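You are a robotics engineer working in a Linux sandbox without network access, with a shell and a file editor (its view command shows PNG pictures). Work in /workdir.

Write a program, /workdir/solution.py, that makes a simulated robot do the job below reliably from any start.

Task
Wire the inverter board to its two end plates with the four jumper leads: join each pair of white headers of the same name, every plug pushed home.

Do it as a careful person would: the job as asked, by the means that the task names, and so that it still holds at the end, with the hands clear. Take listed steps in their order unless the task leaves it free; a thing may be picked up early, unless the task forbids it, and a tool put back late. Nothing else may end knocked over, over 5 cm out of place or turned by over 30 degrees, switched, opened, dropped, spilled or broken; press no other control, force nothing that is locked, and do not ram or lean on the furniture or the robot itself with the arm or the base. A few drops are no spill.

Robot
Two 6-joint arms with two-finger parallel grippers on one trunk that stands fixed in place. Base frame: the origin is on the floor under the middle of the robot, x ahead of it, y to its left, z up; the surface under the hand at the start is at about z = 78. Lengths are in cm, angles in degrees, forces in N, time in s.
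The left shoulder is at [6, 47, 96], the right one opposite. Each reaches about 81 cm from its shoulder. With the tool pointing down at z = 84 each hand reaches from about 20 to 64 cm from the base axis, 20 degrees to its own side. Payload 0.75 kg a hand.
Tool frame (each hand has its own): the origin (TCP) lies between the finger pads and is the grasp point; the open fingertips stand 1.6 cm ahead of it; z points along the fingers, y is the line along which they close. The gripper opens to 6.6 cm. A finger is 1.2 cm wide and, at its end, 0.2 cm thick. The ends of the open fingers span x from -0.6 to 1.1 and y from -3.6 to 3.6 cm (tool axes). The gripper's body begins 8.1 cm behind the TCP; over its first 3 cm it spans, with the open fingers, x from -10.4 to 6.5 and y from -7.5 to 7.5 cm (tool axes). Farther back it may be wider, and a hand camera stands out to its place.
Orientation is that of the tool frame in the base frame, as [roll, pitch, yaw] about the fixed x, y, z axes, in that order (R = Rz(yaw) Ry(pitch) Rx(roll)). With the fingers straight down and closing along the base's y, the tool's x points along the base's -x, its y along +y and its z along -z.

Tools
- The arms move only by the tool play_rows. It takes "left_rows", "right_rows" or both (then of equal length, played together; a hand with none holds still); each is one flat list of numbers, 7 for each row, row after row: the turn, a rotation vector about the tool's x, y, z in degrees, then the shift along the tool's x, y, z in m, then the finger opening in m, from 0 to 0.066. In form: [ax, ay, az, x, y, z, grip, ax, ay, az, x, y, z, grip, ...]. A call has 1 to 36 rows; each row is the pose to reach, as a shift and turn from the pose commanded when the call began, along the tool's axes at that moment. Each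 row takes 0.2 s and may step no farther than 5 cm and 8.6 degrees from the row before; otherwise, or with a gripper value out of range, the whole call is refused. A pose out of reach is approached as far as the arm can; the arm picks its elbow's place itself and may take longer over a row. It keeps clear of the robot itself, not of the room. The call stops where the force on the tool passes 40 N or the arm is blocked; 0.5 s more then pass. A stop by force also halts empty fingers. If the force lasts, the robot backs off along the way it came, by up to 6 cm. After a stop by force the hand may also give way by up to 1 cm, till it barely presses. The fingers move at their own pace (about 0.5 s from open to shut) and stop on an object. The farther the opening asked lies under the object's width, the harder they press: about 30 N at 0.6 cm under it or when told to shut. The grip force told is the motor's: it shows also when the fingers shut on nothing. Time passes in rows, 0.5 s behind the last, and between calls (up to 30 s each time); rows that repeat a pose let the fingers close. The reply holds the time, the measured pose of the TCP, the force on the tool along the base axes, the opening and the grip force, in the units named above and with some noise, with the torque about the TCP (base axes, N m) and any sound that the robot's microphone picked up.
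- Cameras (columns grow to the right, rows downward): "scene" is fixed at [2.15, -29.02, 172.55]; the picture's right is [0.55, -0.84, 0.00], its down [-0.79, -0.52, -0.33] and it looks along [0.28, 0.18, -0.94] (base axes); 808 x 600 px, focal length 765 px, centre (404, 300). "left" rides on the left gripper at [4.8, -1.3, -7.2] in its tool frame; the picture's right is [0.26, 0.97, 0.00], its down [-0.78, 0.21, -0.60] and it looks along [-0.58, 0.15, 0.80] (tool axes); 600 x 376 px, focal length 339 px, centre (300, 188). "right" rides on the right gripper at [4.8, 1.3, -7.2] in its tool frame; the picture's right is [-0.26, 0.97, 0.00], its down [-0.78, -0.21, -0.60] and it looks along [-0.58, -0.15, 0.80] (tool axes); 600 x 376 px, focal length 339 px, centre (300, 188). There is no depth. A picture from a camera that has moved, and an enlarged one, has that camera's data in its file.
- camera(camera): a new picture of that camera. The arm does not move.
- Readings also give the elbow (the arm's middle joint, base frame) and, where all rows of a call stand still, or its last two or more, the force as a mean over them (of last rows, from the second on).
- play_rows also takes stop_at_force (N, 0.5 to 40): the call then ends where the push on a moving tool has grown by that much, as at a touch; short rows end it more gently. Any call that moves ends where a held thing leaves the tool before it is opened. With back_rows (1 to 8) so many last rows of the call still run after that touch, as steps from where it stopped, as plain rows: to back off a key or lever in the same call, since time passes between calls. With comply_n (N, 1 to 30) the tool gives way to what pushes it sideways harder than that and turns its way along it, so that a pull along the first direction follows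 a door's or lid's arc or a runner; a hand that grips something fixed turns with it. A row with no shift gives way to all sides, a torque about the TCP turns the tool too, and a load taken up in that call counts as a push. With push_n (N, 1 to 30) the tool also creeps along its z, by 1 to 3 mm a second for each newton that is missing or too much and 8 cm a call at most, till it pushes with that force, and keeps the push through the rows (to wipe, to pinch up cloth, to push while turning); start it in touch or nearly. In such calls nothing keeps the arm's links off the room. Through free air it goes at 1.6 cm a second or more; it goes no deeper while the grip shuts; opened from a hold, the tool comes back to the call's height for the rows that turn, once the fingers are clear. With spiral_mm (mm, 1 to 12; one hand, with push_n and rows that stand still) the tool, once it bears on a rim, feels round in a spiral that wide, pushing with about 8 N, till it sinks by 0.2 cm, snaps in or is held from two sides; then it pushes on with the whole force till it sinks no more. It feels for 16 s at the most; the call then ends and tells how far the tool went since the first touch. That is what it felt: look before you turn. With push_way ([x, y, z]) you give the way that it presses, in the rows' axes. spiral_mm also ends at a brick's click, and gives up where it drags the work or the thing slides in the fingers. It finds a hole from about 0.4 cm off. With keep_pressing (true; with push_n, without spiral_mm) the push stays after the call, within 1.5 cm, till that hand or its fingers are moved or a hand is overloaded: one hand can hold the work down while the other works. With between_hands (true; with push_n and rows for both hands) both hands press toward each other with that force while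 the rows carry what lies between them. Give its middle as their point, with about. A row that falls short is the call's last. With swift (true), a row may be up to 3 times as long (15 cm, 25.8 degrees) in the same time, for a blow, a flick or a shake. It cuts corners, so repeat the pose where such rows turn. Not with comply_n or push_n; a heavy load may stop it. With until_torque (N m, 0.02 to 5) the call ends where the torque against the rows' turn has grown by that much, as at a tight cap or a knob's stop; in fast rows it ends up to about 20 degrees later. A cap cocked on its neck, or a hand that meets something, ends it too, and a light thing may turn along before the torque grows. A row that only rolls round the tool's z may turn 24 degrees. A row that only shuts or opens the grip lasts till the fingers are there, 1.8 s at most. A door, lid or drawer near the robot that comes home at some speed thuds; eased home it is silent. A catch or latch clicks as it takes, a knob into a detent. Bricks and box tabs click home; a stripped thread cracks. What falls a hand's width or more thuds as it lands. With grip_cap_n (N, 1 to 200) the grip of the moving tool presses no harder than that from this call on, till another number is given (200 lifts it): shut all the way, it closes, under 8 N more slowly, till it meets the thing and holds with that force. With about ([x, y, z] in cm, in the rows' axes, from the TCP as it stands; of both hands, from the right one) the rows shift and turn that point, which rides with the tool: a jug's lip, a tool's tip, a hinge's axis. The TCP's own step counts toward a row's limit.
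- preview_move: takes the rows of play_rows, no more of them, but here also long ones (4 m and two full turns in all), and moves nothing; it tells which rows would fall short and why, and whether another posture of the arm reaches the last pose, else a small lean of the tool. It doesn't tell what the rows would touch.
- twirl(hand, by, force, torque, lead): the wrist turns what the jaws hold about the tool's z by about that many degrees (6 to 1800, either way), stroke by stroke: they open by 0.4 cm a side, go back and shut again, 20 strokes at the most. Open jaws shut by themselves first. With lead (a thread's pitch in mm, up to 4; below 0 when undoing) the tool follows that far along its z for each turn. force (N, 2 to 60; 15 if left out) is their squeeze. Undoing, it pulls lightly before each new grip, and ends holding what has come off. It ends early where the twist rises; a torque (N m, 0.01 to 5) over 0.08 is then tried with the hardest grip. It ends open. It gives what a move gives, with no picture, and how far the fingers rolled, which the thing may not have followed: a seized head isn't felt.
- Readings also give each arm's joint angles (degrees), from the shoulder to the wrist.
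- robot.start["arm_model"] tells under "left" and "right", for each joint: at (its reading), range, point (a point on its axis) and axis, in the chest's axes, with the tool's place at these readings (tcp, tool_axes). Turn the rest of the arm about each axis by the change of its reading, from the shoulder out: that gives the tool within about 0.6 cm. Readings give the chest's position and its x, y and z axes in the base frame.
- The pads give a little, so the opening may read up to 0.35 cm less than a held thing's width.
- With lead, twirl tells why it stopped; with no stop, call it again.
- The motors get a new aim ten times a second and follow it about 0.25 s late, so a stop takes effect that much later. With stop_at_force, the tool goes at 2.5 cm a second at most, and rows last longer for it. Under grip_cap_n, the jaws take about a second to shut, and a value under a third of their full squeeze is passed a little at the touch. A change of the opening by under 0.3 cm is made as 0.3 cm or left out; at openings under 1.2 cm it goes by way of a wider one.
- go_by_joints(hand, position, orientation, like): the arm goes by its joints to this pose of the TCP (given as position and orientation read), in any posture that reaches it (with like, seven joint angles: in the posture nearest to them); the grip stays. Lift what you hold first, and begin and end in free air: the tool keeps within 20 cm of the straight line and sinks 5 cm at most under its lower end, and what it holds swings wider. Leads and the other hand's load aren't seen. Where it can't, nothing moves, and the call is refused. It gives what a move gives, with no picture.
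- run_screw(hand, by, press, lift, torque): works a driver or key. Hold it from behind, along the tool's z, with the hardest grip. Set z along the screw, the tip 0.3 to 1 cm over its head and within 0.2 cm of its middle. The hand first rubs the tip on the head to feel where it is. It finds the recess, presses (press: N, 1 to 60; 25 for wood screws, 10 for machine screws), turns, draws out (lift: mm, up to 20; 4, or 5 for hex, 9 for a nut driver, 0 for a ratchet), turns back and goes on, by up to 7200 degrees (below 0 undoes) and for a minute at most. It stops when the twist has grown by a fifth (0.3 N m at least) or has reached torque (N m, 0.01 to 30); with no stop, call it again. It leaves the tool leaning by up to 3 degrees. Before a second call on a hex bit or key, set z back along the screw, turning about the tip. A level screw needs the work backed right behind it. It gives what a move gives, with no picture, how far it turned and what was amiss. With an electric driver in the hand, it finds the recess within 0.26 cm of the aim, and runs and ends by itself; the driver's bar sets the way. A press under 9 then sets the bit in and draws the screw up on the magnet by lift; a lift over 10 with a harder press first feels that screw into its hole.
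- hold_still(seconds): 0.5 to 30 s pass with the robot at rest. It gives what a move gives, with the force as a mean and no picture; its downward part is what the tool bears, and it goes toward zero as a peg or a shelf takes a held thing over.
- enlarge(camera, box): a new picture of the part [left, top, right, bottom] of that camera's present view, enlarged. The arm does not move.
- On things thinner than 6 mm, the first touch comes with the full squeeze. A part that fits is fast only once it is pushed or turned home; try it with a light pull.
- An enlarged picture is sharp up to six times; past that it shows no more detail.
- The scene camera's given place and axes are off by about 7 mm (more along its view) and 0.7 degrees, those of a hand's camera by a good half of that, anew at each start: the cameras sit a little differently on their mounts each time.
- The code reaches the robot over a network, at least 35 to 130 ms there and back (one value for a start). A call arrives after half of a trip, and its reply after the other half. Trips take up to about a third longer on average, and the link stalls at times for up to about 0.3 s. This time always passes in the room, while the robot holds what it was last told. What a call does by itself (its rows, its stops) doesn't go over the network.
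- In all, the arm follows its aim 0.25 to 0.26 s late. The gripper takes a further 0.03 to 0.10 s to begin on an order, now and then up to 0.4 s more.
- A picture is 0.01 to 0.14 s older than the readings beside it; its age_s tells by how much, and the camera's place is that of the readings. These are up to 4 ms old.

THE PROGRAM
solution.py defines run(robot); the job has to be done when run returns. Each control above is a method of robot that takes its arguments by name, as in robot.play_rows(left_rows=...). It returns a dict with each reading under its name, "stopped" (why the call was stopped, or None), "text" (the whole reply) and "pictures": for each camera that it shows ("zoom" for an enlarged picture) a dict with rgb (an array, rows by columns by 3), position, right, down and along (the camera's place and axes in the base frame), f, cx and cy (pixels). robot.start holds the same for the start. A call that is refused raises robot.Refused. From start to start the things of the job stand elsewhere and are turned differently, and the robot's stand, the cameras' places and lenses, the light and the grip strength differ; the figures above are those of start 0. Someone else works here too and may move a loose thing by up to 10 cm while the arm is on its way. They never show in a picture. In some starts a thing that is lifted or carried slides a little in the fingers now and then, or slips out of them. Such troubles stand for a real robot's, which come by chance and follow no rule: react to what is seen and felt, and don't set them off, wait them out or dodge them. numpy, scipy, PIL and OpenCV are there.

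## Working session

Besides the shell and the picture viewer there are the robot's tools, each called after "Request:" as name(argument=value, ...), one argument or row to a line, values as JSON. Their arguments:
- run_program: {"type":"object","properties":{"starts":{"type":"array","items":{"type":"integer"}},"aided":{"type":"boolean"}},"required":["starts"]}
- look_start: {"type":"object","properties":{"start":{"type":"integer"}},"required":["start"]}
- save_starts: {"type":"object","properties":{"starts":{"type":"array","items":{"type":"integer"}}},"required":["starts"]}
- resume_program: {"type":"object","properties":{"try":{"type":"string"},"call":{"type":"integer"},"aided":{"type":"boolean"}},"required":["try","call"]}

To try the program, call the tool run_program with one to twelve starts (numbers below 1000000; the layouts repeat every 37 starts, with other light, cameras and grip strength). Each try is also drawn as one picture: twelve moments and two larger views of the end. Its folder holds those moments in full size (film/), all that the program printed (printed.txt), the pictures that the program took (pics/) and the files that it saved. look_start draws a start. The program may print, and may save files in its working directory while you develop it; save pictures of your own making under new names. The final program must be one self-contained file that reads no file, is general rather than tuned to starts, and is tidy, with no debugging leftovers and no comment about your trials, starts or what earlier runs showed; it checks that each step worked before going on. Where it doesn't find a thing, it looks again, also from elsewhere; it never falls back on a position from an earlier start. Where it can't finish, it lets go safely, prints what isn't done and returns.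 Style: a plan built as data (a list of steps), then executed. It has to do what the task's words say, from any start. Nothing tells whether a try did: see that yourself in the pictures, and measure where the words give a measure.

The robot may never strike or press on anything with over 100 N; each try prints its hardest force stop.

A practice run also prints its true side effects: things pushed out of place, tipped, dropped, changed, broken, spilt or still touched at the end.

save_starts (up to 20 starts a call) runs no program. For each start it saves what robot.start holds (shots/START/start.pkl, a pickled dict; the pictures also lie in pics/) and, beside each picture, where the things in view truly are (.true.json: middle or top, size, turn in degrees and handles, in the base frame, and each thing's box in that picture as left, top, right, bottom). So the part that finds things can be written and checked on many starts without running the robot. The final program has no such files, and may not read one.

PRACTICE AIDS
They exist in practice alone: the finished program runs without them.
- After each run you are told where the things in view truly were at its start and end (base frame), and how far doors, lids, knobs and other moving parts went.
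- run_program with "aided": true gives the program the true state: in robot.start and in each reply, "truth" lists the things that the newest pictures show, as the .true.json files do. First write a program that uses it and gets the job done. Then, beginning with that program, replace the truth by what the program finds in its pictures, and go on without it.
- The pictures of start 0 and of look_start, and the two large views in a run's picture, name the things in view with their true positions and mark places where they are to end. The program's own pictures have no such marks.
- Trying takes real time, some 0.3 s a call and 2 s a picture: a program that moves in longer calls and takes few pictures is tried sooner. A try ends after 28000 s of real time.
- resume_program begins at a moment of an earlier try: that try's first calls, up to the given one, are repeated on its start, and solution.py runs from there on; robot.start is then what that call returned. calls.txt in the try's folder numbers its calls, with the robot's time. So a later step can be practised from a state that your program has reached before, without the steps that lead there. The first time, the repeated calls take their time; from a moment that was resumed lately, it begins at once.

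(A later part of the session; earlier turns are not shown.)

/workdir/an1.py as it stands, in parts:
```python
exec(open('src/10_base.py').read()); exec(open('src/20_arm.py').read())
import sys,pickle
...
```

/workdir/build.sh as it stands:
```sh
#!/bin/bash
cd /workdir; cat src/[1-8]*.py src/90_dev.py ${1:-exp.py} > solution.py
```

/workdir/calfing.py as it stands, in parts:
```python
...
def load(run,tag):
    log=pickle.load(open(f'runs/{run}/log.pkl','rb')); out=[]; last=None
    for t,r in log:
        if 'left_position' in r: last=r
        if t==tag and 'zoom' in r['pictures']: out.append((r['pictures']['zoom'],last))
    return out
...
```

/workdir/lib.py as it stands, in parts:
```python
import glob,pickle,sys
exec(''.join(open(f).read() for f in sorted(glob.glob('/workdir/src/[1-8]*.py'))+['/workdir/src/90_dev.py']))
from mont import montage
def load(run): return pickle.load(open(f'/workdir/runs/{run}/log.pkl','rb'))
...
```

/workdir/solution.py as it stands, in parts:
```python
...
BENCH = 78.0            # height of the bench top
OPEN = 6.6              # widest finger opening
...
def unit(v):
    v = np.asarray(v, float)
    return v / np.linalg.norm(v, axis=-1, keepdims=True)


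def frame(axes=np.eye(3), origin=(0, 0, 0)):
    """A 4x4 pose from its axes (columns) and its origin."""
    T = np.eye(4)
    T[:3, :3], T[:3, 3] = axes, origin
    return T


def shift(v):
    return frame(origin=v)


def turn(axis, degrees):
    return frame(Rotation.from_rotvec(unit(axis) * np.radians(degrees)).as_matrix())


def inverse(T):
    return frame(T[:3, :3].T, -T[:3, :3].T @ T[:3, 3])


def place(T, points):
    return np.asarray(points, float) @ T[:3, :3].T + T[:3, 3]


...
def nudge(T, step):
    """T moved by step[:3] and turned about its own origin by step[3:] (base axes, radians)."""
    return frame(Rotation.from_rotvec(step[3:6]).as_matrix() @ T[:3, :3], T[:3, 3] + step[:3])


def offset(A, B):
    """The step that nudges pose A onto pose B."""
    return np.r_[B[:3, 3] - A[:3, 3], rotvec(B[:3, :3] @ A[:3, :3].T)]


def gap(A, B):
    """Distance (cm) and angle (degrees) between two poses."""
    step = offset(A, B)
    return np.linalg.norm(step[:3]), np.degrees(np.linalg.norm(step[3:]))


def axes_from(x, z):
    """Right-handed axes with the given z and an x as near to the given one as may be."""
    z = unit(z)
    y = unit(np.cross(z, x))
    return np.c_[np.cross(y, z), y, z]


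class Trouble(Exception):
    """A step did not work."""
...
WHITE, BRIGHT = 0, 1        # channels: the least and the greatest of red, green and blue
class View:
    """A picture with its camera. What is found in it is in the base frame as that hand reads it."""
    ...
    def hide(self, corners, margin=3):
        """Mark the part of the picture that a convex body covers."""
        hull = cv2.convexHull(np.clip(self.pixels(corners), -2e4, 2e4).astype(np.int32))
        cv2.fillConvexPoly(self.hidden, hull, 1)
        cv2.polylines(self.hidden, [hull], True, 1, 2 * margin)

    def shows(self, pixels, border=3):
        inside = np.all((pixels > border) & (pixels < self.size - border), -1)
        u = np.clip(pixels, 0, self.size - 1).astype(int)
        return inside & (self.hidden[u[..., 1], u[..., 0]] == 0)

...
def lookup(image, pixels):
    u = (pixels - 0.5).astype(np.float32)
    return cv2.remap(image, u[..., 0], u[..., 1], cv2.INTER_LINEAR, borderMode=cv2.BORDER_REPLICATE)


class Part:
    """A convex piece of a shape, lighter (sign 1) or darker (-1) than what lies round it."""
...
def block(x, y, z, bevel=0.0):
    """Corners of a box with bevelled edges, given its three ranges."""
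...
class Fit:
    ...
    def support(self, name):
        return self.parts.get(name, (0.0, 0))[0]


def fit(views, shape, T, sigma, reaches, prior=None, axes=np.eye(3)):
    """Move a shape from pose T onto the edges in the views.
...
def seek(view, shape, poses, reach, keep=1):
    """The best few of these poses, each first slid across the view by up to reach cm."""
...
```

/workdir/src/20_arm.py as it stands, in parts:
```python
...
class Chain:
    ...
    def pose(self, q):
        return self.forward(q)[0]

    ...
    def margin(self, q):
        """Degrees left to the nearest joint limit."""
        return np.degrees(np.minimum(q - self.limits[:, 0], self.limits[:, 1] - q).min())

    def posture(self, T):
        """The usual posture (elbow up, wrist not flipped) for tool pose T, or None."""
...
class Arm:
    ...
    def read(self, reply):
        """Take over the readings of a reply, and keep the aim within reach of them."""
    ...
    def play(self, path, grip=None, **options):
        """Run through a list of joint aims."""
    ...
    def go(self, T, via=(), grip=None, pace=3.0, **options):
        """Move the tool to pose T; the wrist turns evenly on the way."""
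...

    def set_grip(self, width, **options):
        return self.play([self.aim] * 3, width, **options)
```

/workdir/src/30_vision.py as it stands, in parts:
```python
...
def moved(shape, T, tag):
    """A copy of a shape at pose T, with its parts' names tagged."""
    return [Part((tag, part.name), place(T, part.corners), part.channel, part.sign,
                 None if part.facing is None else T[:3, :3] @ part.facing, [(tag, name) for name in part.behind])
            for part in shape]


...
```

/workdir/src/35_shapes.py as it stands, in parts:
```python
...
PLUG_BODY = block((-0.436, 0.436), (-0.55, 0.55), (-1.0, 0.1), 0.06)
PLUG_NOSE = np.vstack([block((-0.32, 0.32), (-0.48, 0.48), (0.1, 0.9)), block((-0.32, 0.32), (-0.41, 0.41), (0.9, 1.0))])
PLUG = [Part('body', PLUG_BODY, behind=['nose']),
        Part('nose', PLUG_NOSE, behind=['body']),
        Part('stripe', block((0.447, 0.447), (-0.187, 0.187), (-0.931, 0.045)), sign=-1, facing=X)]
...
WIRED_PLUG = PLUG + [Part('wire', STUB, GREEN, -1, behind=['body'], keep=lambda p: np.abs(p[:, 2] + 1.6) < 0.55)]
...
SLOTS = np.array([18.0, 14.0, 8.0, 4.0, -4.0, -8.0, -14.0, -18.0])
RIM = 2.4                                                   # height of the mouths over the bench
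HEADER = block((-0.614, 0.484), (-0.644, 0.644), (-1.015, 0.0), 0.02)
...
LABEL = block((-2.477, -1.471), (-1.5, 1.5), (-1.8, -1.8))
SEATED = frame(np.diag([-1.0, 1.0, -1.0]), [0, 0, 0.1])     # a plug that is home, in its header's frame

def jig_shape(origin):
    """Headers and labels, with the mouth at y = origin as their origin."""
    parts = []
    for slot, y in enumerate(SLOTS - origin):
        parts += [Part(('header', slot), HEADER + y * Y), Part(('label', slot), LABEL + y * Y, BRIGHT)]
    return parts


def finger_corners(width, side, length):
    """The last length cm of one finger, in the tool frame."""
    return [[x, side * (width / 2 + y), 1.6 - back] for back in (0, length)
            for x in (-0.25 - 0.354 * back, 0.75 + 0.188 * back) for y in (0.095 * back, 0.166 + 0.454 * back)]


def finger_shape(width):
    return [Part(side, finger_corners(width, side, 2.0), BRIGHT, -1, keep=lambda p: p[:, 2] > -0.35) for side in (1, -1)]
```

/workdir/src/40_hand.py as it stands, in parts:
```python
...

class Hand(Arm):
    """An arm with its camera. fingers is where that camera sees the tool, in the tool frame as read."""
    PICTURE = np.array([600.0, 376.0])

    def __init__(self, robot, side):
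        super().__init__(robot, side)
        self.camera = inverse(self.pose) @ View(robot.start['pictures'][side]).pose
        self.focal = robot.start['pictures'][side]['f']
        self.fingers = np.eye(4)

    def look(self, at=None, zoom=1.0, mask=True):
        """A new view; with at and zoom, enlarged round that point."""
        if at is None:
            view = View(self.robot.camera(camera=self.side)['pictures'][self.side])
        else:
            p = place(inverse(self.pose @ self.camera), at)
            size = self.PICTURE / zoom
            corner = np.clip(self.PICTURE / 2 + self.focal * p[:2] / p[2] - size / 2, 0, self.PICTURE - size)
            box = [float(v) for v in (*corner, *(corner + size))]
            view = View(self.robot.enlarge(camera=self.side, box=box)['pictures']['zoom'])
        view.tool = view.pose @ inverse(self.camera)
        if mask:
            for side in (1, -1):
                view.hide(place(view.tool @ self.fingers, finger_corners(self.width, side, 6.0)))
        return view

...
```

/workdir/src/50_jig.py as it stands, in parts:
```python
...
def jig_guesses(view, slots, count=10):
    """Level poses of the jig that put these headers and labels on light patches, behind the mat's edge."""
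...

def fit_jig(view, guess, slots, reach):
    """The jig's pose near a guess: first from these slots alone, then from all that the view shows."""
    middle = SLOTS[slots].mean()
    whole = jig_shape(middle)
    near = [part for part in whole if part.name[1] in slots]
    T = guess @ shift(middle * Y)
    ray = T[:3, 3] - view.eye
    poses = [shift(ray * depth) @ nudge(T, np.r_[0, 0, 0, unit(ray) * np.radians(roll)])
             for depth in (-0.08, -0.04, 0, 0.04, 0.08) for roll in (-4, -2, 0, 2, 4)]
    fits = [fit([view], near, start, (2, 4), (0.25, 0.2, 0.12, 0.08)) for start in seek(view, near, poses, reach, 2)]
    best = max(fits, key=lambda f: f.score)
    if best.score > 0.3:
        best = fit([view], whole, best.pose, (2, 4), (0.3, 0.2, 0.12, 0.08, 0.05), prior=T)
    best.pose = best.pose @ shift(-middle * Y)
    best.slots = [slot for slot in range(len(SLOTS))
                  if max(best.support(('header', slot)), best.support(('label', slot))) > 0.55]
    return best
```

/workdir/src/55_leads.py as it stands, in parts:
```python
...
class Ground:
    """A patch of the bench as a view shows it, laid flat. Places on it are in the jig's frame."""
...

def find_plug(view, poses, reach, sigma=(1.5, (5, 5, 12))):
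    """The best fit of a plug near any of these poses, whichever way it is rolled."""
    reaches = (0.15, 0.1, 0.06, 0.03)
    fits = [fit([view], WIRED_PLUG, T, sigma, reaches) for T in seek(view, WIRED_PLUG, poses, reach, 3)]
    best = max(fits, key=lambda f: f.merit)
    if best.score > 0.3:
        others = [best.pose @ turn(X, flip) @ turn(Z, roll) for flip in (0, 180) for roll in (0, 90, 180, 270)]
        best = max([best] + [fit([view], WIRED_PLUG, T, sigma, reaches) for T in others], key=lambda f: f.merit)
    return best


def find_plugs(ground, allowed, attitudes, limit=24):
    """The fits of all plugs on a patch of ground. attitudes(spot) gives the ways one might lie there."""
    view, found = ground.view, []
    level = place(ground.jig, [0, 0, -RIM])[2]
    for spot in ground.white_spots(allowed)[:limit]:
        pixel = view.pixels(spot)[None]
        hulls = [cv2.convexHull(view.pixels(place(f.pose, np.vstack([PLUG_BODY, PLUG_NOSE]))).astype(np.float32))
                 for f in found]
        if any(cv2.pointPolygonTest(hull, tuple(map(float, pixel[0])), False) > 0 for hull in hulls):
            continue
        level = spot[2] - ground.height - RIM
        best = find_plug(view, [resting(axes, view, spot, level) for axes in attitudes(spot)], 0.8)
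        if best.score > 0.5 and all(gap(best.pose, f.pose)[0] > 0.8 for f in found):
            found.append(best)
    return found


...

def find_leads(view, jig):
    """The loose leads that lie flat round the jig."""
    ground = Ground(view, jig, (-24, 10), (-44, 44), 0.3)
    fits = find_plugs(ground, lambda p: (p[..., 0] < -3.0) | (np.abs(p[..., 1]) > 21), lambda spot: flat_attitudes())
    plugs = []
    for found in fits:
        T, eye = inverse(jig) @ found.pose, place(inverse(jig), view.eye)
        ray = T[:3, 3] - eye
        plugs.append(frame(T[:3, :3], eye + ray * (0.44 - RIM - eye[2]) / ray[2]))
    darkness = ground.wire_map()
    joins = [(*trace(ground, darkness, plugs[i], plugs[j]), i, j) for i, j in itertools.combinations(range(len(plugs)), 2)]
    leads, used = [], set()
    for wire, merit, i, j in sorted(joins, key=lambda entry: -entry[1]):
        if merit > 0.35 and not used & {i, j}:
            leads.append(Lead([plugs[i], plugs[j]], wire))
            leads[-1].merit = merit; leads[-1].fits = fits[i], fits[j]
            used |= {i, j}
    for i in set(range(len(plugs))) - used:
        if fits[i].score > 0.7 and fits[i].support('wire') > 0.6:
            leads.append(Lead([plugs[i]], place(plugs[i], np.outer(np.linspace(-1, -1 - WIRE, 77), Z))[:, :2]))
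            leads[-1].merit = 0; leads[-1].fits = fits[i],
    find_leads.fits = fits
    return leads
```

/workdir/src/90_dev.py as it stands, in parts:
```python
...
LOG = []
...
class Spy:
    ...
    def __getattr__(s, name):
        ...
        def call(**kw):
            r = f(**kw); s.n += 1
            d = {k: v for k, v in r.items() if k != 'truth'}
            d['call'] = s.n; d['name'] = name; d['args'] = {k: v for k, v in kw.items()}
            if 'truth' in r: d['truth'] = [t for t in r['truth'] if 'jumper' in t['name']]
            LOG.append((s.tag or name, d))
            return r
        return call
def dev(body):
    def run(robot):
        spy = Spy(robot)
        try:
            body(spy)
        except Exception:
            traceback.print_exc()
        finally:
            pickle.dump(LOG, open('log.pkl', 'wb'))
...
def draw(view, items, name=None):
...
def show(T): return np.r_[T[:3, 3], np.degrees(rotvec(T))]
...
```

View /workdir/tmp/m1.png

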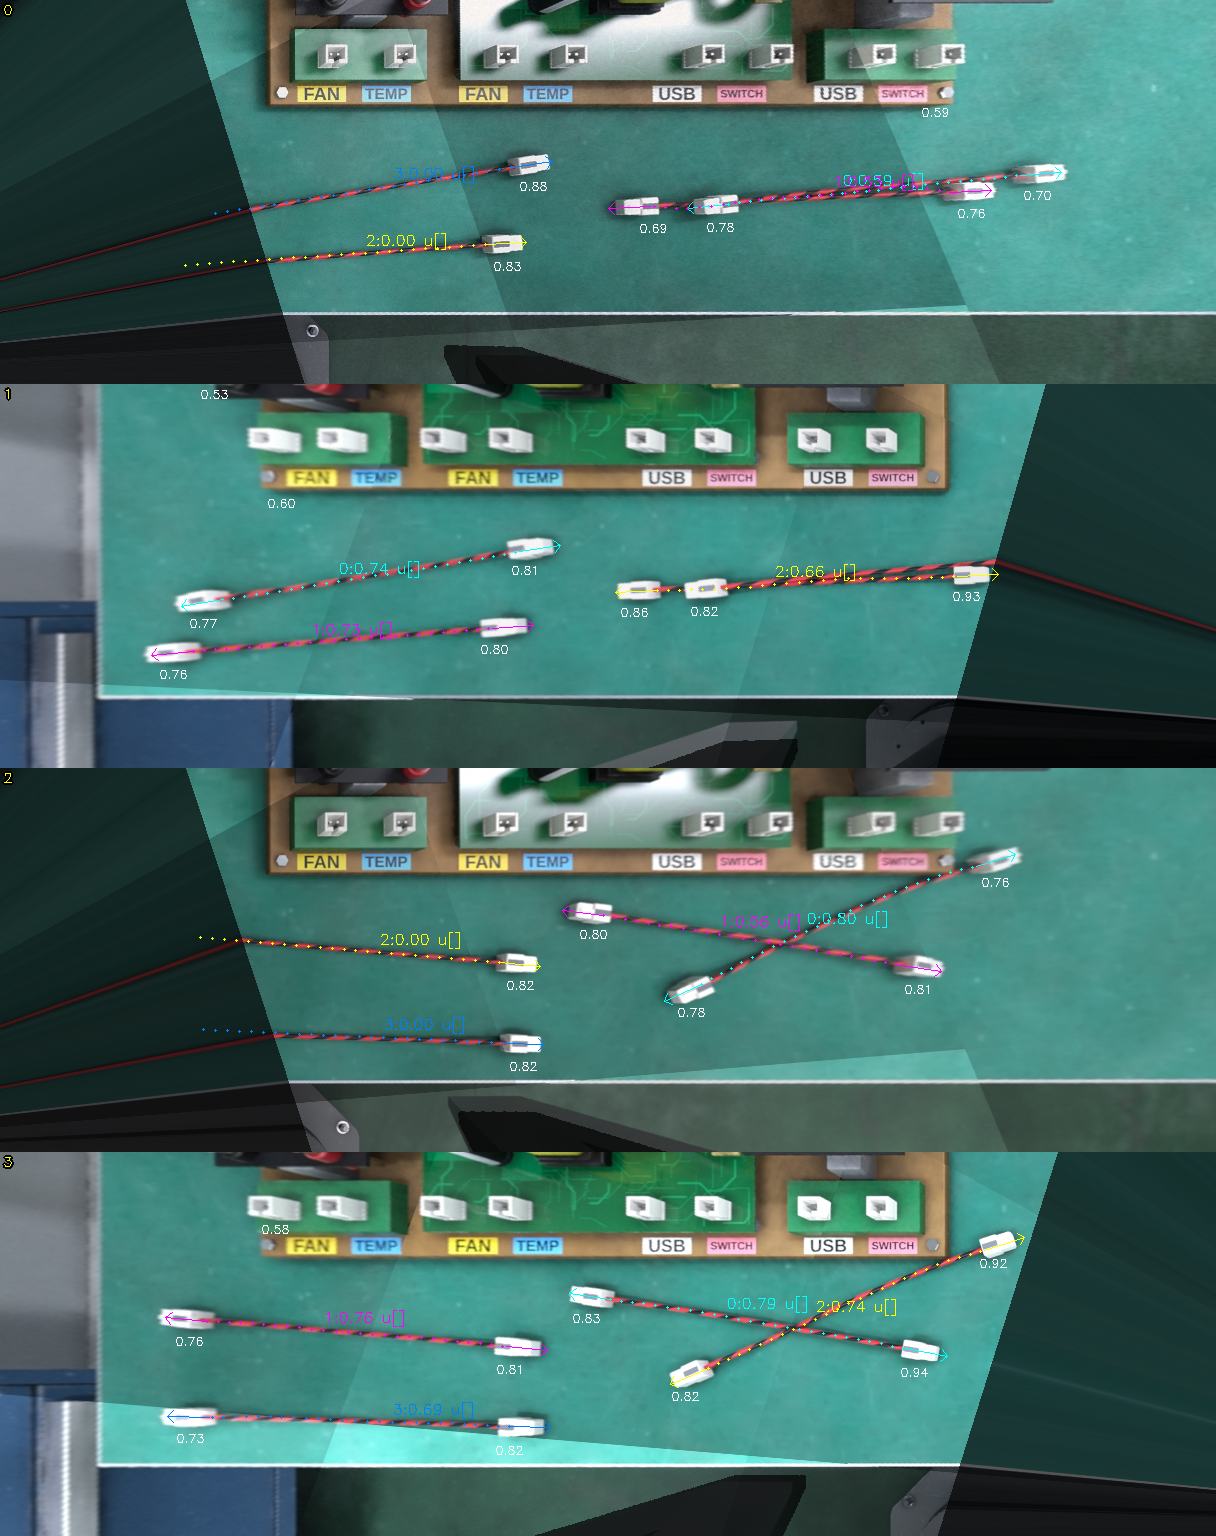

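```bash
cd /workdir; python3 - <<'E'
import pickle,numpy as np
P=[]
for s in range(40):
    st=pickle.load(open(f'shots/{s}/start.pkl','rb')); P.append(st['left_position']+st['right_position']+st['left_orientation']+st['right_orientation'])
P=np.array(P); P[:,[6,8,9,11]]%=360; print(P.min(0),P.max(0))
s=open('src/35_shapes.py').read()
a=s.index('def jig_shape'); b=s.index('def finger_corners')
s=s[:a]+'''def jig_shape(origin, plugged=()):
    """Headers, labels and the plugs that are in, with the point y = origin as their origin."""
    parts = []
    for slot, y in enumerate(SLOTS - origin):
        parts += [Part(('header', slot), HEADER + y * Y, behind=[('plug', slot)]),
                  Part(('label', slot), LABEL + y * Y, BRIGHT)]
        if slot in plugged:
            parts.append(Part(('plug', slot), place(SEATED, PLUG_BODY) + y * Y, behind=[('header', slot)]))
    return parts


'''+s[b:]+'''

# Outer points of the gripper without its fingertips: fingers, rail, camera, mount and wrist.
GRIPPER = np.vstack([finger_corners(2.2, 1, 3.0)[4:], finger_corners(2.2, -1, 3.0)[4:],
                     block((-2.7, 3.1), (-3.7, 3.7), (-5.0, -5.0)), block((-2.2, 2.2), (-3.8, 3.8), (-8.0, -10.5)),
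                     block((-1.6, 1.6), (-5.7, 5.7), (-8.0, -10.5)), block((-1.0, 1.0), (-7.6, 7.6), (-8.0, -10.5)),
                     block((-11.2, -7.0), (-2.4, 2.4), (-10.5, -14.5)), block((-3.5, 3.5), (-3.5, 3.5), (-16.0, -22.0))])
CAMERA = block((0.2, 2.0), (-0.9, 0.9), (-1.6, 0.0))        # its housing, from the camera's place

# What stands on the bench, as boxes in the jig's frame: bench, plate, boards, parts, chart.
FIXTURES = np.array([[(-99, -99, -99), (99, 99, -RIM)], [(-3.2, -21.2, -9), (12, 21.2, -1.7)],
                     [(-1.4, -20, -9), (12, 20, -1.0)], [(2.3, -21, -9), (12, 21, 3.0)], [(11, -1, -9), (30, 21, 10.2)]])
'''
open('src/35_shapes.py','w').write(s)

s=open('src/20_arm.py').read()
s=s.replace('''    def set_grip(self''','''    def land(self, T, start, tolerance, tries=3):
        """Come slowly from pose start to pose T; where the joints stick, start again and aim off."""
        aim = T
        for attempt in range(tries):
            if attempt:
                self.go(start, pace=1.0)
            self.go(aim, pace=0.3)
            miss = offset(self.pose, T)
            if np.linalg.norm(miss[:3]) < tolerance:
                break
            aim = nudge(aim, 0.7 * miss)

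    def reach(self, T):
        """Degrees to spare in the joints at tool pose T; below zero when it is out of reach."""
        q = self.chain.posture(T)
        return -1.0 if q is None else self.chain.margin(q)

    def set_grip(self''')
open('src/20_arm.py','w').write(s)

s=open('src/40_hand.py').read()
s=s.replace('''class Hand(Arm):''','''def pointing(heading, tilt):
    """Tool axes: tilted from straight down toward a heading, with the camera on the opposite side."""
    z = np.sin(np.radians(tilt)) * unit(heading) - np.cos(np.radians(tilt)) * Z
    return axes_from(-unit(heading), z)


class Hand(Arm):''')
a=s.index('    def look(')
s=s[:a]+'''    def view(self, picture, mask=True):
        view = View(picture)
        view.tool = view.pose @ inverse(self.camera)
        for side in (1, -1) * mask:
            view.hide(place(view.tool @ self.fingers, finger_corners(self.width, side, 6.0)))
        return view

    def enlarged(self, corner, zoom):
        box = [float(v) for v in (*corner, *(corner + self.PICTURE / zoom))]
        return self.robot.enlarge(camera=self.side, box=box)['pictures']['zoom']

    def look(self, at=None, zoom=1.0, mask=True):
        """A new view; with at and zoom, enlarged round that point."""
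        if at is None:
            return self.view(self.robot.camera(camera=self.side)['pictures'][self.side], mask)
        p = place(inverse(self.pose @ self.camera), at)
        size = self.PICTURE / zoom
        corner = np.clip(self.PICTURE / 2 + self.focal * p[:2] / p[2] - size / 2, 0, self.PICTURE - size)
        return self.view(self.enlarged(corner, zoom), mask)

    def scan(self, points, zoom):
        """The whole picture at zoom times the size, filled in with enlargements where it shows these points."""
        picture = dict(self.robot.camera(camera=self.side)['pictures'][self.side])
        plain = self.view(picture)
        pixels = plain.pixels(points)
        rgb = cv2.resize(plain.rgb, None, fx=zoom, fy=zoom, interpolation=cv2.INTER_CUBIC)
        width, height = plain.size
        for i, j in np.unique((pixels[plain.shows(pixels)] * zoom // plain.size).astype(int), axis=0):
            tile = np.asarray(self.enlarged(self.PICTURE * (i, j) / zoom, zoom)['rgb'], np.float32)
            patch = rgb[j * height:(j + 1) * height, i * width:(i + 1) * width]
            patch[:] = tile * patch.mean((0, 1)) / tile.mean((0, 1))
        picture.update(rgb=rgb, f=plain.f * zoom, cx=plain.centre[0] * zoom, cy=plain.centre[1] * zoom)
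        return self.view(picture)

    def vantage(self, target, heading, slant, distance):
        """The tool pose from which the camera sees target above the fingers, slant degrees from straight down."""
        axes = pointing(heading, slant - 19)
        eye = target - distance * pointing(heading, slant)[:, 2]
        return frame(axes, eye - axes @ self.camera[:3, 3])

    def find_fingers(self):
        """Measure where the camera sees the fingertips; the bench has to be behind them."""
        view = self.look(place(self.pose, [0.25, 0, 1.2]), 2.2, mask=False)
        shape = finger_shape(self.width)
        ray = unit(view.tool[:3, 3] - view.eye)
        starts = seek(view, shape, [shift(ray * d) @ view.tool for d in np.arange(-0.9, 1.0, 0.3)], 1.0, keep=2)
        best = max((fit([view], shape, T, (1.0, 0.4), (0.1, 0.06, 0.03, 0.02)) for T in starts), key=lambda f: f.score)
        DBG('fingers', view, shape, best, inverse(view.tool) @ best.pose)
        if best.score < 0.7:
            raise Trouble('the fingertips were not found in the picture')
        self.fingers = inverse(view.tool) @ best.pose

    def room(self, T, boxes):
        """The gripper's least distance from these boxes with the tool at pose T, both in the jig's frame."""
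        points = place(T, np.vstack([GRIPPER, CAMERA + self.camera[:3, 3]]))[:, None]
        beyond = np.maximum(boxes[:, 0] - points, points - boxes[:, 1])
        return (np.linalg.norm(np.maximum(beyond, 0), axis=2) + np.minimum(beyond.max(2), 0)).min()
'''
open('src/40_hand.py','w').write(s)

s=open('src/50_jig.py').read()
s=s.replace("def fit_jig(view, guess, slots, reach):","def fit_jig(view, guess, slots, reach, plugged=()):").replace("whole = jig_shape(middle)","whole = jig_shape(middle, plugged)")
s+='''

def levelled(T):
    """The jig's pose with its known height and without tilt."""
    return frame(axes_from(T[:3, 0], Z), [T[0, 3], T[1, 3], BENCH + RIM])


def label_likeness(view, jig, first, second):
    """How alike two labels are in print and colour; zero where either is hidden."""
    across, along = np.meshgrid(np.linspace(-2.4, -1.55, 14), np.linspace(-1.35, 1.35, 44))
    prints, hues = [], []
    for slot in first, second:
        pixels = view.pixels(place(jig, np.dstack([across, along + SLOTS[slot], np.full_like(along, -1.8)])))
        if view.shows(pixels).mean() < 0.9:
            return 0.0
        patch = cv2.GaussianBlur(lookup(view.rgb, pixels), (0, 0), 1.0)
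        ink = patch.max(2) - patch.max(2).mean()
        prints.append(ink / np.sqrt(np.mean(ink ** 2) + 60))
        paper = np.percentile(patch, 80, axis=(0, 1))
        hues.append(paper / paper.max())
    return np.mean(prints[0] * prints[1]) - np.abs(hues[0] - hues[1]).sum()
'''
open('src/50_jig.py','w').write(s)

s=open('src/55_leads.py').read()
s=s.replace("    level = place(ground.jig, [0, 0, -RIM])[2]\n","")
s=s.replace('''    find_leads.fits = fits
    return leads
''','''    for lead, other in itertools.permutations(leads, 2):
        for T in lead.plugs:
            local = place(inverse(T), np.c_[other.wire, np.full(len(other.wire), T[2, 3])])
            if np.any((np.abs(local[:, 2]) < 0.9) & (np.linalg.norm(local[:, :2], axis=1) < 0.5)):
                lower, upper = (lead, other) if wire_on(view, jig @ T) else (other, lead)
                lower.under.append(upper)
    DBG('leads', view, jig, leads, fits)
    return leads
''')
s=s.replace('''def find_leads(''','''def wire_on(view, plug):
    """Whether a wire runs over the top of a plug that lies flat."""
    axes = axes_from(Z, plug[:3, 2])
    along, across = np.meshgrid(np.linspace(-0.9, 0.9, 25), np.linspace(-0.38, 0.38, 11))
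    top = np.dstack([np.full_like(along, 0.4), across, along])
    green = lookup(view.channels[GREEN], view.pixels(place(frame(axes, plug[:3, 3]), top)))
    return np.mean(green < 0.42 * np.percentile(green, 80)) > 0.05


def find_leads(''')
s=s.replace('''def find_plug(''','''def hanging_attitudes(away):
    """Ways in which a plug may stand at the end of a wire that arches from a header in direction away."""
    attitudes = []
    for veer, tilt, roll in itertools.product((-25, 0, 25), (15, 35, 55, 75), (-40, 0, 40)):
        bend = turn(np.cross(Z, place(turn(Z, veer), away)), 180 - tilt)
        attitudes.append((bend @ frame(axes_from(-X, Z)) @ turn(Z, roll))[:3, :3])
    return attitudes


def find_plug(''')
open('src/55_leads.py','w').write(s)
E
cat > src/70_station.py <<'E'


# ---------------------------------------------------------------- one hand's work

def grasp(lean, depth):
    """The tool's pose in a plug's frame: on the body's sides, leaning from the key side toward the wire."""
    axes = axes_from(X + Z, [-np.cos(np.radians(lean)), 0, np.sin(np.radians(lean))])
    tips = [-depth, 0, -0.22 - 0.5 * np.cos(np.radians(lean))]
    return frame(axes, tips - axes @ [0.25, 0, 1.6])


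def eased(plug, degrees):
    """A plug's pose turned about its body so that the line of the grip is nearer to level by so much."""
    y = plug[:3, 1] * np.sign(plug[2, 1] + 1e-9)
    body = place(plug, -0.5 * Z)
    return shift(body) @ turn(np.cross(Z, y), min(degrees, np.degrees(np.arcsin(y[2])))) @ shift(-body) @ plug


class Station:
    """One hand and the four headers on its side. Poses are as this hand reads them."""
    RIM_TOUCH = 0.85        # a plug's height over its seat when its nose meets the rim

    def __init__(self, hand, plugged):
        self.hand, self.plugged = hand, plugged
        self.slots = [slot for slot, y in enumerate(SLOTS) if y * hand.sign > 0]
        self.jig = None
        self.held = None        # the held plug's pose in the tool frame
        self.pairs = []

    # ---- getting about

    def header(self, slot):
        return self.jig @ shift(SLOTS[slot] * Y)

    def travel(self, T, grip=None):
        """Go to pose T by a way that keeps clear of the jig and of the wires that stand on it."""
        hand = self.hand
        ends = [place(pose, hand.TIP) for pose in (hand.pose, T)]
        front = np.inf if self.jig is None else self.jig[0, 3] - 7
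        drawn = [np.array([min(p[0], front) if p[2] < BENCH + 15 else p[0], p[1], p[2]]) for p in ends]
        high = [np.array([p[0], p[1], max(p[2], BENCH + 15)]) for p in drawn]
        hand.go(T, [drawn[0], *high, drawn[1]], grip)

    def overlook(self, x, y):
        return frame(pointing(-self.hand.sign * Y, -5), [x, y, BENCH + 26])

    def stand_by(self):
        """Go high up and to the side, from where the camera sees along the jig's front."""
        if self.jig is None:
            self.travel(self.overlook(41, 30 * self.hand.sign), OPEN)
        else:
            self.travel(self.overlook(*place(self.jig, [-11.5, 36 * self.hand.sign, 0])[:2]), OPEN)

    def obstacles(self, arches):
        boxes = [[(-0.7, y - 0.7, -9), (0.6, y + 0.7, 4.0 if slot in self.plugged else 0.0)] for slot, y in enumerate(SLOTS)]
        for first, second in arches:
            low, high = sorted(SLOTS[[first, second]])
            boxes.append([(-0.5, low, -9), (2.0, high, 8.5)])
        return np.vstack([FIXTURES, boxes])

    # ---- the jig

    def search_jig(self, view):
        fits = [fit_jig(view, guess, self.slots, 0.8, self.plugged) for guess in jig_guesses(view, self.slots)]
        best = max(fits, key=lambda f: (len(f.slots), f.score), default=None)
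        if best:
            DBG('jig', view, jig_shape(0, self.plugged), best, best.pose)
        return best.pose if best and len(best.slots) >= 7 and best.score > 0.72 else None

    def find_jig(self):
        hand = self.hand
        everywhere = np.array(list(itertools.product(range(30, 64, 2), range(-44, 44, 2), [BENCH])))
        for x, y in ((41, 30), (48, 26), (33, 26), (41, 42), (44, 16)):
            self.travel(self.overlook(x, y * hand.sign), OPEN)
            found = self.search_jig(hand.scan(everywhere, 2))
            if found is not None:
                self.jig = levelled(found)
                return
        raise Trouble('the jig was not found')

    def face_headers(self, veer=0, slant=43):
        """A near view of this side's headers and labels, and the jig's pose in it."""
        hand = self.hand
        middle = place(self.jig, SLOTS[self.slots].mean() * Y)
        self.travel(hand.vantage(middle, place(turn(Z, veer), X), slant, 21), OPEN)
        view = hand.scan(place(self.jig, np.outer(np.linspace(1, 21, 11) * hand.sign, Y) - X), 2)
        found = fit_jig(view, self.jig, self.slots, 3.0, self.plugged)
        DBG('face', view, jig_shape(0, self.plugged), found, found.pose)
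        if len(set(found.slots) & set(self.slots)) < 3:
            return view, None
        return view, found.pose

    def read_labels(self):
        """Pair each header of the end plate with the board's header of the same name."""
        outer, inner, *board = sorted(self.slots, key=lambda slot: -abs(SLOTS[slot]))
        choices = [[(outer, board[0]), (inner, board[1])], [(outer, board[1]), (inner, board[0])]]
        votes = np.zeros(2)
        for veer, slant in ((0, 43), (-20, 35), (20, 50), (0, 25)):
            view, jig = self.face_headers(veer * self.hand.sign, slant)
            if jig is None:
                continue
            self.jig = levelled(jig @ shift(SLOTS[self.slots].mean() * Y)) @ shift(-SLOTS[self.slots].mean() * Y)
            votes += [sum(label_likeness(view, jig, *pair) for pair in choice) for choice in choices]
            DBG('votes', votes)
            if np.ptp(votes) > 0.8:
                self.pairs = choices[votes.argmax()]
                return
        raise Trouble('the labels could not be read')

    # ---- taking a plug

    def plan_grasp(self, plug, slot, arches):
        """The best way to take a plug so that it can go into a header: cost, lean and easing."""
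        hand, boxes, to_jig = self.hand, self.obstacles(arches), inverse(self.jig)
        lying = abs(plug[2, 2]) < 0.35
        options = []
        for lean in (40, 33, 26) if lying else (46, 54, 62, 70):
            home = self.header(slot) @ SEATED @ grasp(lean, 0)
            for easing in (0,) if lying else (0, 8, 16, 24):
                T = eased(plug, easing) @ grasp(lean, 0)
                spare = min(hand.reach(T), hand.reach(T @ shift(-4.5 * Z)), hand.reach(home))
                room = min(hand.room(to_jig @ T, boxes), hand.room(to_jig @ home, FIXTURES))
                cost = abs(lean - 42) / 25 + (easing / 16) ** 2 + max(0, 1.6 - room) ** 2 * 2 + max(0, 8 - spare) / 3
                options.append((cost if spare > 2 else np.inf, lean, easing, room, spare))
        return min(options)

    def see_plug(self, plug, reach, neighbours=()):
        """Find a plug again near where it was; other plugs near it help to tell it from them."""
        hand = self.hand
        view = hand.look(plug[:3, 3], 4.0 if reach < 1 else 1.8)
        ray = unit(plug[:3, 3] - view.eye)
        if reach < 1:
            starts = [plug]
        else:
            group = WIRED_PLUG + [part for n, T in enumerate(neighbours) for part in moved(WIRED_PLUG, inverse(plug) @ T, n)]
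            starts = [nudge(plug, np.r_[ray * depth, ray * np.radians(roll)]) for depth in (-1, 0, 1) for roll in (-8, 0, 8)]
            starts, reach = seek(view, group, starts, reach, 2), 0.4
        fits = [fit([view], WIRED_PLUG, T, (1, 8), (0.15, 0.1, 0.06, 0.03, 0.02)) for T in seek(view, WIRED_PLUG, starts, reach, 2)]
        best = max(fits, key=lambda f: f.merit)
        DBG('plug', view, WIRED_PLUG, best, inverse(plug) @ best.pose)
        if best.score < 0.55 or best.support('stripe') < 0.5:
            raise Trouble('the plug is not where it was seen')
        return best.pose

    def see_held(self):
        """Measure how the plug sits in the fingers."""
        hand = self.hand
        if not 0.6 < hand.width < 1.45:
            self.held = None
            raise Trouble('the plug is not in the fingers')
        view = hand.look(place(hand.pose @ self.held, -0.1 * Z), 4.5)
        plug = view.tool @ self.held
        for pitches in ((0,), (-45, -30, -15, 15, 30, 45)):
            starts = [plug @ shift(-0.6 * Z) @ turn(Y, pitch) @ shift(0.6 * Z) for pitch in pitches]
            fits = [fit([view], PLUG, T, (0.3, (5, 10, 5)), (0.12, 0.08, 0.05, 0.03, 0.02), axes=plug[:3, :3])
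                    for T in seek(view, PLUG, starts, 0.5, 3)]
            best = max(fits, key=lambda f: f.merit)
            DBG('held', view, PLUG, best, inverse(plug) @ best.pose)
            if best.score > 0.6 and best.support('stripe') > 0.6:
                self.held = inverse(view.tool) @ best.pose
                return
        raise Trouble('the plug in the fingers cannot be made out')

    def take(self, plug, slot, arches, opening=2.2, neighbours=()):
        """Grip a plug that lies or stands on the bench."""
        hand = self.hand
        cost, lean, easing, *rest = self.plan_grasp(plug, slot, arches)
        DBG('grasp', cost, lean, easing, rest)
        if cost == np.inf:
            raise Trouble('the plug is out of reach')
        depth = 0.02 if abs(plug[2, 2]) < 0.35 else 0.15

        def tool(back):
            return eased(plug, easing) @ grasp(lean, depth) @ inverse(hand.fingers) @ shift(-back * Z)

        self.travel(tool(4.5), 3.0)
        if np.allclose(hand.fingers, np.eye(4)):
            hand.find_fingers()
        plug = self.see_plug(plug, 2.5, neighbours)
        for _ in range(3):
            hand.go(tool(2.0), grip=opening, pace=1.0)
            plug = self.see_plug(plug, 0.7)
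            hand.land(tool(0), tool(1.2), 0.13)
            plug = self.see_plug(plug, 0.5)
            DBG('landed', show(inverse(plug) @ shift(hand.pose[:3, 3] - tool(0)[:3, 3]) @ plug)[:3])
            if gap(hand.pose, tool(0))[0] < 0.25:
                break
        self.held = inverse(hand.pose) @ eased(plug, easing)
        hand.set_grip(0.0)
        DBG('grip', hand.width, hand.reply[hand.side + '_grasp_force'])
        self.see_held()

    # ---- plugging in

    def over(self, header, height, ahead=0.0, lean=0.0):
        """The tool pose that holds the plug so far over its seat."""
        return header @ shift([ahead, 0, height]) @ turn(X, lean * self.hand.sign) @ SEATED @ inverse(self.held)

    def see_header(self, header, slot, reach):
        """The header's pose, from a near view with the plug in the fingers."""
        hand, shape = self.hand, jig_shape(SLOTS[slot], self.plugged - {slot})
        views = [hand.look()] + ([hand.look(place(header, -0.5 * Z), 3.5)] if reach < 1 else [])
        for view, corners in itertools.product(views, (PLUG_BODY, PLUG_NOSE)):
            view.hide(place(view.tool @ self.held, corners))
        ray = unit(header[:3, 3] - views[0].eye)
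        spread = (0,) if reach < 1 else (-2, -1, 0, 1, 2)
        starts = [nudge(header, np.r_[ray * 0.6 * i, ray * np.radians(2 * j)]) for i in spread for j in spread]
        best = max((fit(views[:1], shape, T, (1, 4), (0.2, 0.15, 0.1, 0.06, 0.03))
                    for T in seek(views[0], shape, starts, reach, 3)), key=lambda f: f.score)
        if reach < 1:
            best = fit(views, shape, best.pose, (0.5, 1), (0.05, 0.03, 0.02))
        DBG('header', views[-1], shape, best, inverse(header) @ best.pose)
        if best.score < 0.5:
            raise Trouble('the header is not where it was seen')
        return best.pose

    def see_seat(self, header, slot):
        """The header's pose, and how far the plug in it stands out from its seat."""
        view = self.hand.look(header[:3, 3], 3.5)
        best = None
        for rise in (0.0, 0.2, 0.4, 0.6, 0.8):
            shape = [Part('header', HEADER, behind=['body']),
                     Part('body', place(shift(rise * Z) @ SEATED, PLUG_BODY), behind=['header']),
                     Part('stripe', place(shift(rise * Z) @ SEATED, PLUG[2].corners), sign=-1)]
            found = fit([view], shape, seek(view, shape, [header], 0.4)[0], (0.3, 2), (0.08, 0.05, 0.03))
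            if best is None or found.score > best[0].score:
                best = found, rise, shape
        found, rise, shape = best
        body = fit([view], shape[1:], found.pose, ((0.02, 0.02, 0.3), 0.5), (0.08, 0.05, 0.03), axes=found.pose[:3, :3])
        base = fit([view], [shape[0], Part('body', shape[1].corners, keep=lambda p: p[:, 0] > 9)], found.pose,
                   ((0.02, 0.02, 0.3), 0.5), (0.08, 0.05, 0.03), axes=found.pose[:3, :3])
        rise += (inverse(base.pose) @ body.pose)[2, 3]
        DBG('seat', view, shape, found, inverse(header) @ found.pose, rise, body.score, base.score)
        return base.pose, rise if found.score > 0.55 else None

    def press(self, header, force, spiral):
        """Feel for the mouth and push; tells whether the plug snapped in."""
        hand = self.hand
        way = [float(v) for v in hand.chain.pose(hand.aim)[:3, :3].T @ -header[:3, 2]]
        reply = hand.play([hand.aim] * 3, push_n=force, spiral_mm=spiral, push_way=way)
        DBG('press', extra(reply))
        return 'snap' in reply['text']

    def plug_in(self, slot):
        """Put the held plug, which is near the header, into it."""
        hand = self.hand
        header = self.see_header(self.header(slot), slot, 2.0)
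        for attempt in range(4):
            self.see_held()
            hand.go(self.over(header, 1.9), pace=1.0)
            header = self.see_header(header, slot, 0.6)
            hand.land(self.over(header, self.RIM_TOUCH - 0.05), self.over(header, 1.7), 0.15)
            DBG('touch', show(inverse(header) @ hand.pose @ self.held @ inverse(SEATED)))
            snapped = self.press(header, 20, 4)
            height = (inverse(header) @ hand.pose @ self.held)[2, 3] - SEATED[2, 3]
            DBG('pressed', snapped, height)
            if snapped or height < 0.5:
                break
            hand.go(shift(0.8 * Z) @ hand.pose, pace=0.5)
        else:
            raise Trouble('the plug does not enter the header')
        header, rise = self.see_seat(header, slot)
        hand.set_grip(2.0)
        self.held = None
        hand.go(hand.pose @ shift(-2.5 * Z), pace=1.0)
        header, rise = self.see_seat(header, slot)
        self.plugged.add(slot)
        self.jig = levelled(header) @ shift(-SLOTS[slot] * Y)
        hand.go(hand.pose @ shift(-2.5 * Z), pace=1.5)
        if rise is None or rise > 0.1:
            raise Trouble('the plug is not home')

    # ---- the two ends of a lead

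    def see_leads(self):
        """The loose leads, in the jig's frame."""
        self.stand_by()
        area = place(self.jig, list(itertools.product(range(-16, 3, 2), range(-38, 39, 2), [-RIM])))
        view = self.hand.scan(area, 3)
        found = fit_jig(view, self.jig, self.slots, 3.0, self.plugged)
        DBG('jig', view, jig_shape(0, self.plugged), found, found.pose)
        jig = found.pose if len(found.slots) >= 7 else self.search_jig(view)
        if jig is None:
            raise Trouble('the jig was not found')
        return find_leads(view, frame(axes_from(jig[:3, 1], Z)[:, [2, 0, 1]] * 0 + level_across(jig), jig[:3, 3]))

    def choose_plug(self, leads, slot, count, arches):
        """The best plug to begin with, of the count leads that lie farthest to this side."""
        sign, options = self.hand.sign, []
        for lead in sorted(leads, key=lambda lead: -sign * lead.wire[:, 1].mean())[:count]:
            others = np.vstack([other.course for other in leads if other is not lead] + [[[99, 99]]])
            apart = np.linalg.norm(lead.course[:, None] - others, axis=2).min(1)
            for plug in lead.plugs:
                free = np.linalg.norm(others - place(plug, -0.6 * Z)[:2], axis=1).min()
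                crossing = np.linalg.norm(lead.course[apart < 0.35] - plug[:2, 3], axis=1).min(initial=30)
                cost = (self.plan_grasp(self.jig @ plug, slot, arches)[0] + 10 * bool(lead.under) + 4 * max(0, 1.7 - free)
                        + 8 / (crossing + 3) + 0.5 * (plug[1, 2] * sign < 0) - 0.03 * plug[0, 3] + 30 * (plug[2, 0] < 0.7))
                options.append((cost, plug, free, lead))
        DBG('options', [(round(o[0], 2), o[1][:2, 3]) for o in options])
        if not options:
            raise Trouble('no loose lead was found')
        return min(options, key=lambda option: option[0])

    def first_end(self, slot, count, arches):
        """Take a loose lead, stand its far plug in front of the jig and put its near plug into the header."""
        hand = self.hand
        leads = self.see_leads()
        cost, plug, free, lead = self.choose_plug(leads, slot, count, arches)
        neighbours = [self.jig @ T for other in leads for T in other.plugs if 0.5 < gap(T, plug)[0] < 8]
        self.take(self.jig @ plug, slot, arches, float(np.clip(2 * free - 1.0, 1.6, 2.2)), neighbours)
        header = self.header(slot)
        lean = next((lean for lean in (25, 18, 12) if hand.reach(self.over(header, 13, -7, lean)) > 3), 6)
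        hand.go(shift(2 * Z) @ hand.pose, pace=1.0)
        tip = place(hand.pose, hand.TIP)
        out = np.array([min(tip[0], header[0, 3] - 9), tip[1], tip[2] + 1])
        hand.go(self.over(header, 13, -7, lean), [out, out + 13 * Z], pace=2.0)
        self.robot_pause(1.0)
        hand.go(self.over(header, 6, -7, lean * 0.6), pace=1.0)
        DBG('truth')
        hand.go(self.over(header, 3.5, -2), pace=1.0)
        self.see_held()
        self.plug_in(slot)

    def robot_pause(self, seconds):
        self.hand.read(self.hand.robot.hold_still(seconds=seconds))

    def find_free_end(self, first):
        """The pose of the plug at the other end of the wire that rises from a header."""
        hand, sign = self.hand, self.hand.sign
        root = self.header(first)[:3, 3]
        expected = place(self.jig, [-5, SLOTS[first] - 13 * sign, 1 - RIM])
        for veer, slant, distance in ((25, 57, 18), (0, 40, 24), (10, 20, 28)):
            self.travel(hand.vantage(expected, place(turn(Z, -veer * sign), X), slant, distance), OPEN)
            view = hand.scan(expected + block((-6, 4), (-7, 7), (0, 0)), 2)
            ground = Ground(view, self.jig, (-18, 0), (SLOTS[first] - 20, SLOTS[first] + 20), 0.9)
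            fits = find_plugs(ground, lambda p: p[..., 0] < -1.3, lambda spot: hanging_attitudes((spot - root) * [1, 1, 0]))
            DBG('ends', view, fits)
            fits = [f for f in fits if f.pose[2, 2] < -0.3 and f.score > 0.6 and f.support('stripe') > 0.5
                    and place(inverse(self.jig), f.pose[:3, 3])[0] < -1.3]
            if fits:
                return max(fits, key=lambda f: f.score).pose
        raise Trouble("the lead's free plug was not found")

    def second_end(self, slot, first, arches):
        """Put the free plug of the lead that is in header first into this header."""
        hand = self.hand
        DBG('truth')
        self.take(self.find_free_end(first), slot, arches, 2.4)
        tip = place(hand.pose, hand.TIP)
        hand.go(self.over(self.header(slot), 3.5, -2), [tip + 3 * Z], pace=1.0)
        self.see_held()
        self.plug_in(slot)
E
python3 - <<'E'
s=open('/workdir/src/70_station.py').read()
s=s.replace("frame(axes_from(jig[:3, 1], Z)[:, [2, 0, 1]] * 0 + level_across(jig), jig[:3, 3])","jig")
open('/workdir/src/70_station.py','w').write(s)
s=open('/workdir/src/90_dev.py').read()
s+='''
def extra(r): return [l[:90] for l in r['text'].split('\\n') if not l.startswith(('left','right','chest','clock'))]
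def drawleads(v,J,leads,fits,k=16):
    g=Ground(v,J,(-20,4),(-38,38),0.3); im=lookup(v.rgb,g.pixels)[::-1,::-1,::-1].clip(0,255).astype(np.uint8).copy(); im[~g.seen[::-1,::-1]]//=3
    P=lambda p:(int((38-p[1])*k),int((4-p[0])*k))
    for n,l in enumerate(leads):
        col=[(255,255,0),(255,0,255),(0,255,255),(255,128,0),(0,255,0)][n%5]
        for p in l.wire[::3]: cv2.circle(im,P(p),1,col,-1)
        for T in l.plugs: cv2.arrowedLine(im,P(place(T,-Z)),P(place(T,Z*1.6)),col if T[2,0]>0.7 else (0,0,255),1,tipLength=0.2)
        cv2.putText(im,f'{n}:{l.merit:.2f} u{[leads.index(o) for o in l.under]}',P(l.wire[10+15*(n%4)]+[0.5,0]),0,0.5,col,1)
    for f in fits: cv2.putText(im,f'{f.score:.2f}',P(place(inverse(J),f.pose[:3,3])+[-1.6,1,0]),0,0.4,(255,255,255),1)
    return im
ROBOT=[None]
def DBG(tag,*a):
    r=ROBOT[0]
    if r is None: return
    n=r.n; pre=f'[{n}] {tag}'
    def save(im): cv2.imwrite(f'dbg_{n:03d}_{tag}.jpg',im,[cv2.IMWRITE_JPEG_QUALITY,88])
    if tag=='truth':
        if 'truth' in r.start:
            t=r.camera(camera='scene')['truth']
            print(pre,[(x['centre'],x['yaw'],x['tilt']) for x in t if x['name']=='white jumper plug' and 4<x['tilt']<80])
    elif tag=='leads':
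        save(drawleads(*a)); print(pre,len(a[3]),[(np.round(l.wire[38]),len(l.plugs),round(float(l.merit),2),len(l.under)) for l in a[2]])
    elif tag=='ends':
        save(draw(a[0],[(WIRED_PLUG,f.pose) for f in a[1]])); print(pre,[(f.pose[:3,3],f.pose[:3,2],f.pose[:3,0],round(float(f.score),2)) for f in a[1]])
    elif a and isinstance(a[0],View):
        view,shape,f,T=a[:4]; save(draw(view,[(shape,f.pose)])); print(pre,f'{f.score:.2f}',show(T),*[np.round(x,2) for x in a[4:]])
    else: print(pre,*[np.round(x,2) if isinstance(x,(float,list)) and not (isinstance(x,list) and (not x or not np.isscalar(x[0]) or isinstance(x[0],str))) else x for x in a])
'''
s=s.replace("        spy = Spy(robot)\n","        spy = Spy(robot); ROBOT[0] = spy\n")
s=s.replace("            LOG.append((s.tag or name, d))\n","            if 'pictures' in d: d['pictures'] = {c: {**p, 'rgb': cv2.imencode('.jpg', np.asarray(p['rgb'], np.uint8)[:, :, ::-1], [cv2.IMWRITE_JPEG_QUALITY, 96])[1]} for c, p in d['pictures'].items()}\n            LOG.append((s.tag or name, d))\n")
open('/workdir/src/90_dev.py','w').write(s)
E
cat > exp.py <<'E'
@dev
def run(robot):
    plugged=set()
    S=[Station(Hand(robot,side),plugged) for side in ('left','right')]
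    for s in S: s.stand_by()
    arches=[]
    for s in S:
        s.find_jig(); s.read_labels(); print(s.pairs)
        for n,(a,b) in enumerate(s.pairs):
            s.first_end(a,2-n,arches)
            s.second_end(b,a,arches); arches.append((a,b))
        s.stand_by()
E
./build.sh; python3 -c "
import ast;ast.parse(open('/workdir/solution.py').read())"
```

```text
[ 26.1   -0.36 101.08  26.48 -36.96 101.14 179.    -0.7  179.7  180.2
  -0.7  180.1 ] [ 37.18  28.79 110.43  37.62  -4.85 113.1  179.7   -0.4  180.   180.9
  -0.3  180.3 ]
```

Request:
run_program(
  starts=[0],
  aided=true,
)

```text
start 0: the program ran to its end; ended at 25 s after 25 calls; force stops 0; side effects: none; picture: runs/021_start0/film.png
truly, at the start (base frame, cm): jumper lead middle [28.3, 3.2, 78.2]; white jumper plug middle [27.5, 13.7, 78.4], turned -176.0 degrees; white jumper plug middle [29.1, -7.2, 78.4], turned 4.0 degrees; jumper lead middle [31.2, -34.7, 78.2]; white jumper plug middle [28.7, -24.5, 78.4], turned -167.0 degrees; white jumper plug middle [33.6, -44.9, 78.4], turned 13.0 degrees; jumper lead middle [30.4, -0.9, 78.2]; white jumper plug middle [29.8, 9.6, 78.4], turned -177.0 degrees; white jumper plug middle [31.0, -11.4, 78.4], turned 3.0 degrees; jumper lead middle [32.4, -29.9, 78.2]; white jumper plug middle [30.0, -19.7, 78.4], turned -167.0 degrees; white jumper plug middle [34.8, -40.1, 78.4], turned 13.0 degrees; wiring chart middle [53.1, -3.5, 84.2], turned -90.0 degrees; fan plate of the leaning inverter of the left stac middle [61.4, 1.1, 79.8], turned -90.0 degrees; ink pad middle [59.0, 13.8, 78.8], turned -90.0 degrees; fan rotor of the leaning inverter of the left stac middle [62.7, 1.1, 80.4], turned to 0.0 degrees (shut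 0.0, open 360.0)
truly, at the end (base frame, cm): jumper lead middle [28.3, 3.2, 78.2]; white jumper plug middle [27.5, 13.7, 78.4], turned -176.0 degrees; white jumper plug middle [29.1, -7.2, 78.4], turned 4.0 degrees; jumper lead middle [31.2, -34.7, 78.2]; white jumper plug middle [28.7, -24.5, 78.4], turned -167.0 degrees; white jumper plug middle [33.6, -44.9, 78.4], turned 13.0 degrees; jumper lead middle [30.4, -0.9, 78.2]; white jumper plug middle [29.8, 9.6, 78.4], turned -177.0 degrees; white jumper plug middle [31.0, -11.4, 78.4], turned 3.0 degrees; jumper lead middle [32.4, -29.9, 78.2]; white jumper plug middle [30.0, -19.7, 78.4], turned -167.0 degrees; white jumper plug middle [34.8, -40.1, 78.4], turned 13.0 degrees; route card middle [53.8, -23.0, 78.1], turned -87.0 degrees; red rocker switch of the inverter in work middle [61.8, -38.3, 79.8], turned to -11.0 degrees (shut -11.0, open 11.0); terminal knob middle [64.8, -23.4, 79.1], turned -89.0 degrees; terminal knob middle [58.5, -12.6, 79.1], turned -90.0 degrees
truly, parts that move: fan rotor of the leaning inverter of the left stac turns from 0 (shut) to 360 (open) degrees: 0 at the start, 0 to 0 on the way, 0 at the end; red rocker switch of the inverter in work turns from -11 (shut) to 11 (open) degrees: -11 at the start, -11 to -11 on the way, -11 at the end
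[8] jig 0.97 [ 40.06 -13.91  81.23  -0.81   0.74   2.01]
[14] jig 0.95 [ 39.8  -14.08  81.21  -0.81   0.97   1.73]
[18] face 0.99 [ 39.53 -12.79  80.56  -1.23   1.76   2.04]
[18] votes [ 0.81 -0.66]
[(0, 2), (1, 3)]
[25] jig 0.88 [ 39.54 -13.47  80.49  -0.7    0.52   2.07]
[25] leads 1 []
[25] options []
Traceback (most recent call last):
  File "solution.py", line 1226, in run
    body(spy)
    ~~~~^^^^^
  File "solution.py", line 1286, in run
    s.first_end(a,2-n,arches)
    ~~~~~~~~~~~^^^^^^^^^^^^^^
  File "solution.py", line 1155, in first_end
    cost, plug, free, lead = self.choose_plug(leads, slot, count, arches)
                             ~~~~~~~~~~~~~~~~^^^^^^^^^^^^^^^^^^^^^^^^^^^^
  File "solution.py", line 1148, in choose_plug
    raise Trouble('no loose lead was found')
<run_path>.Trouble: no loose lead was found
```

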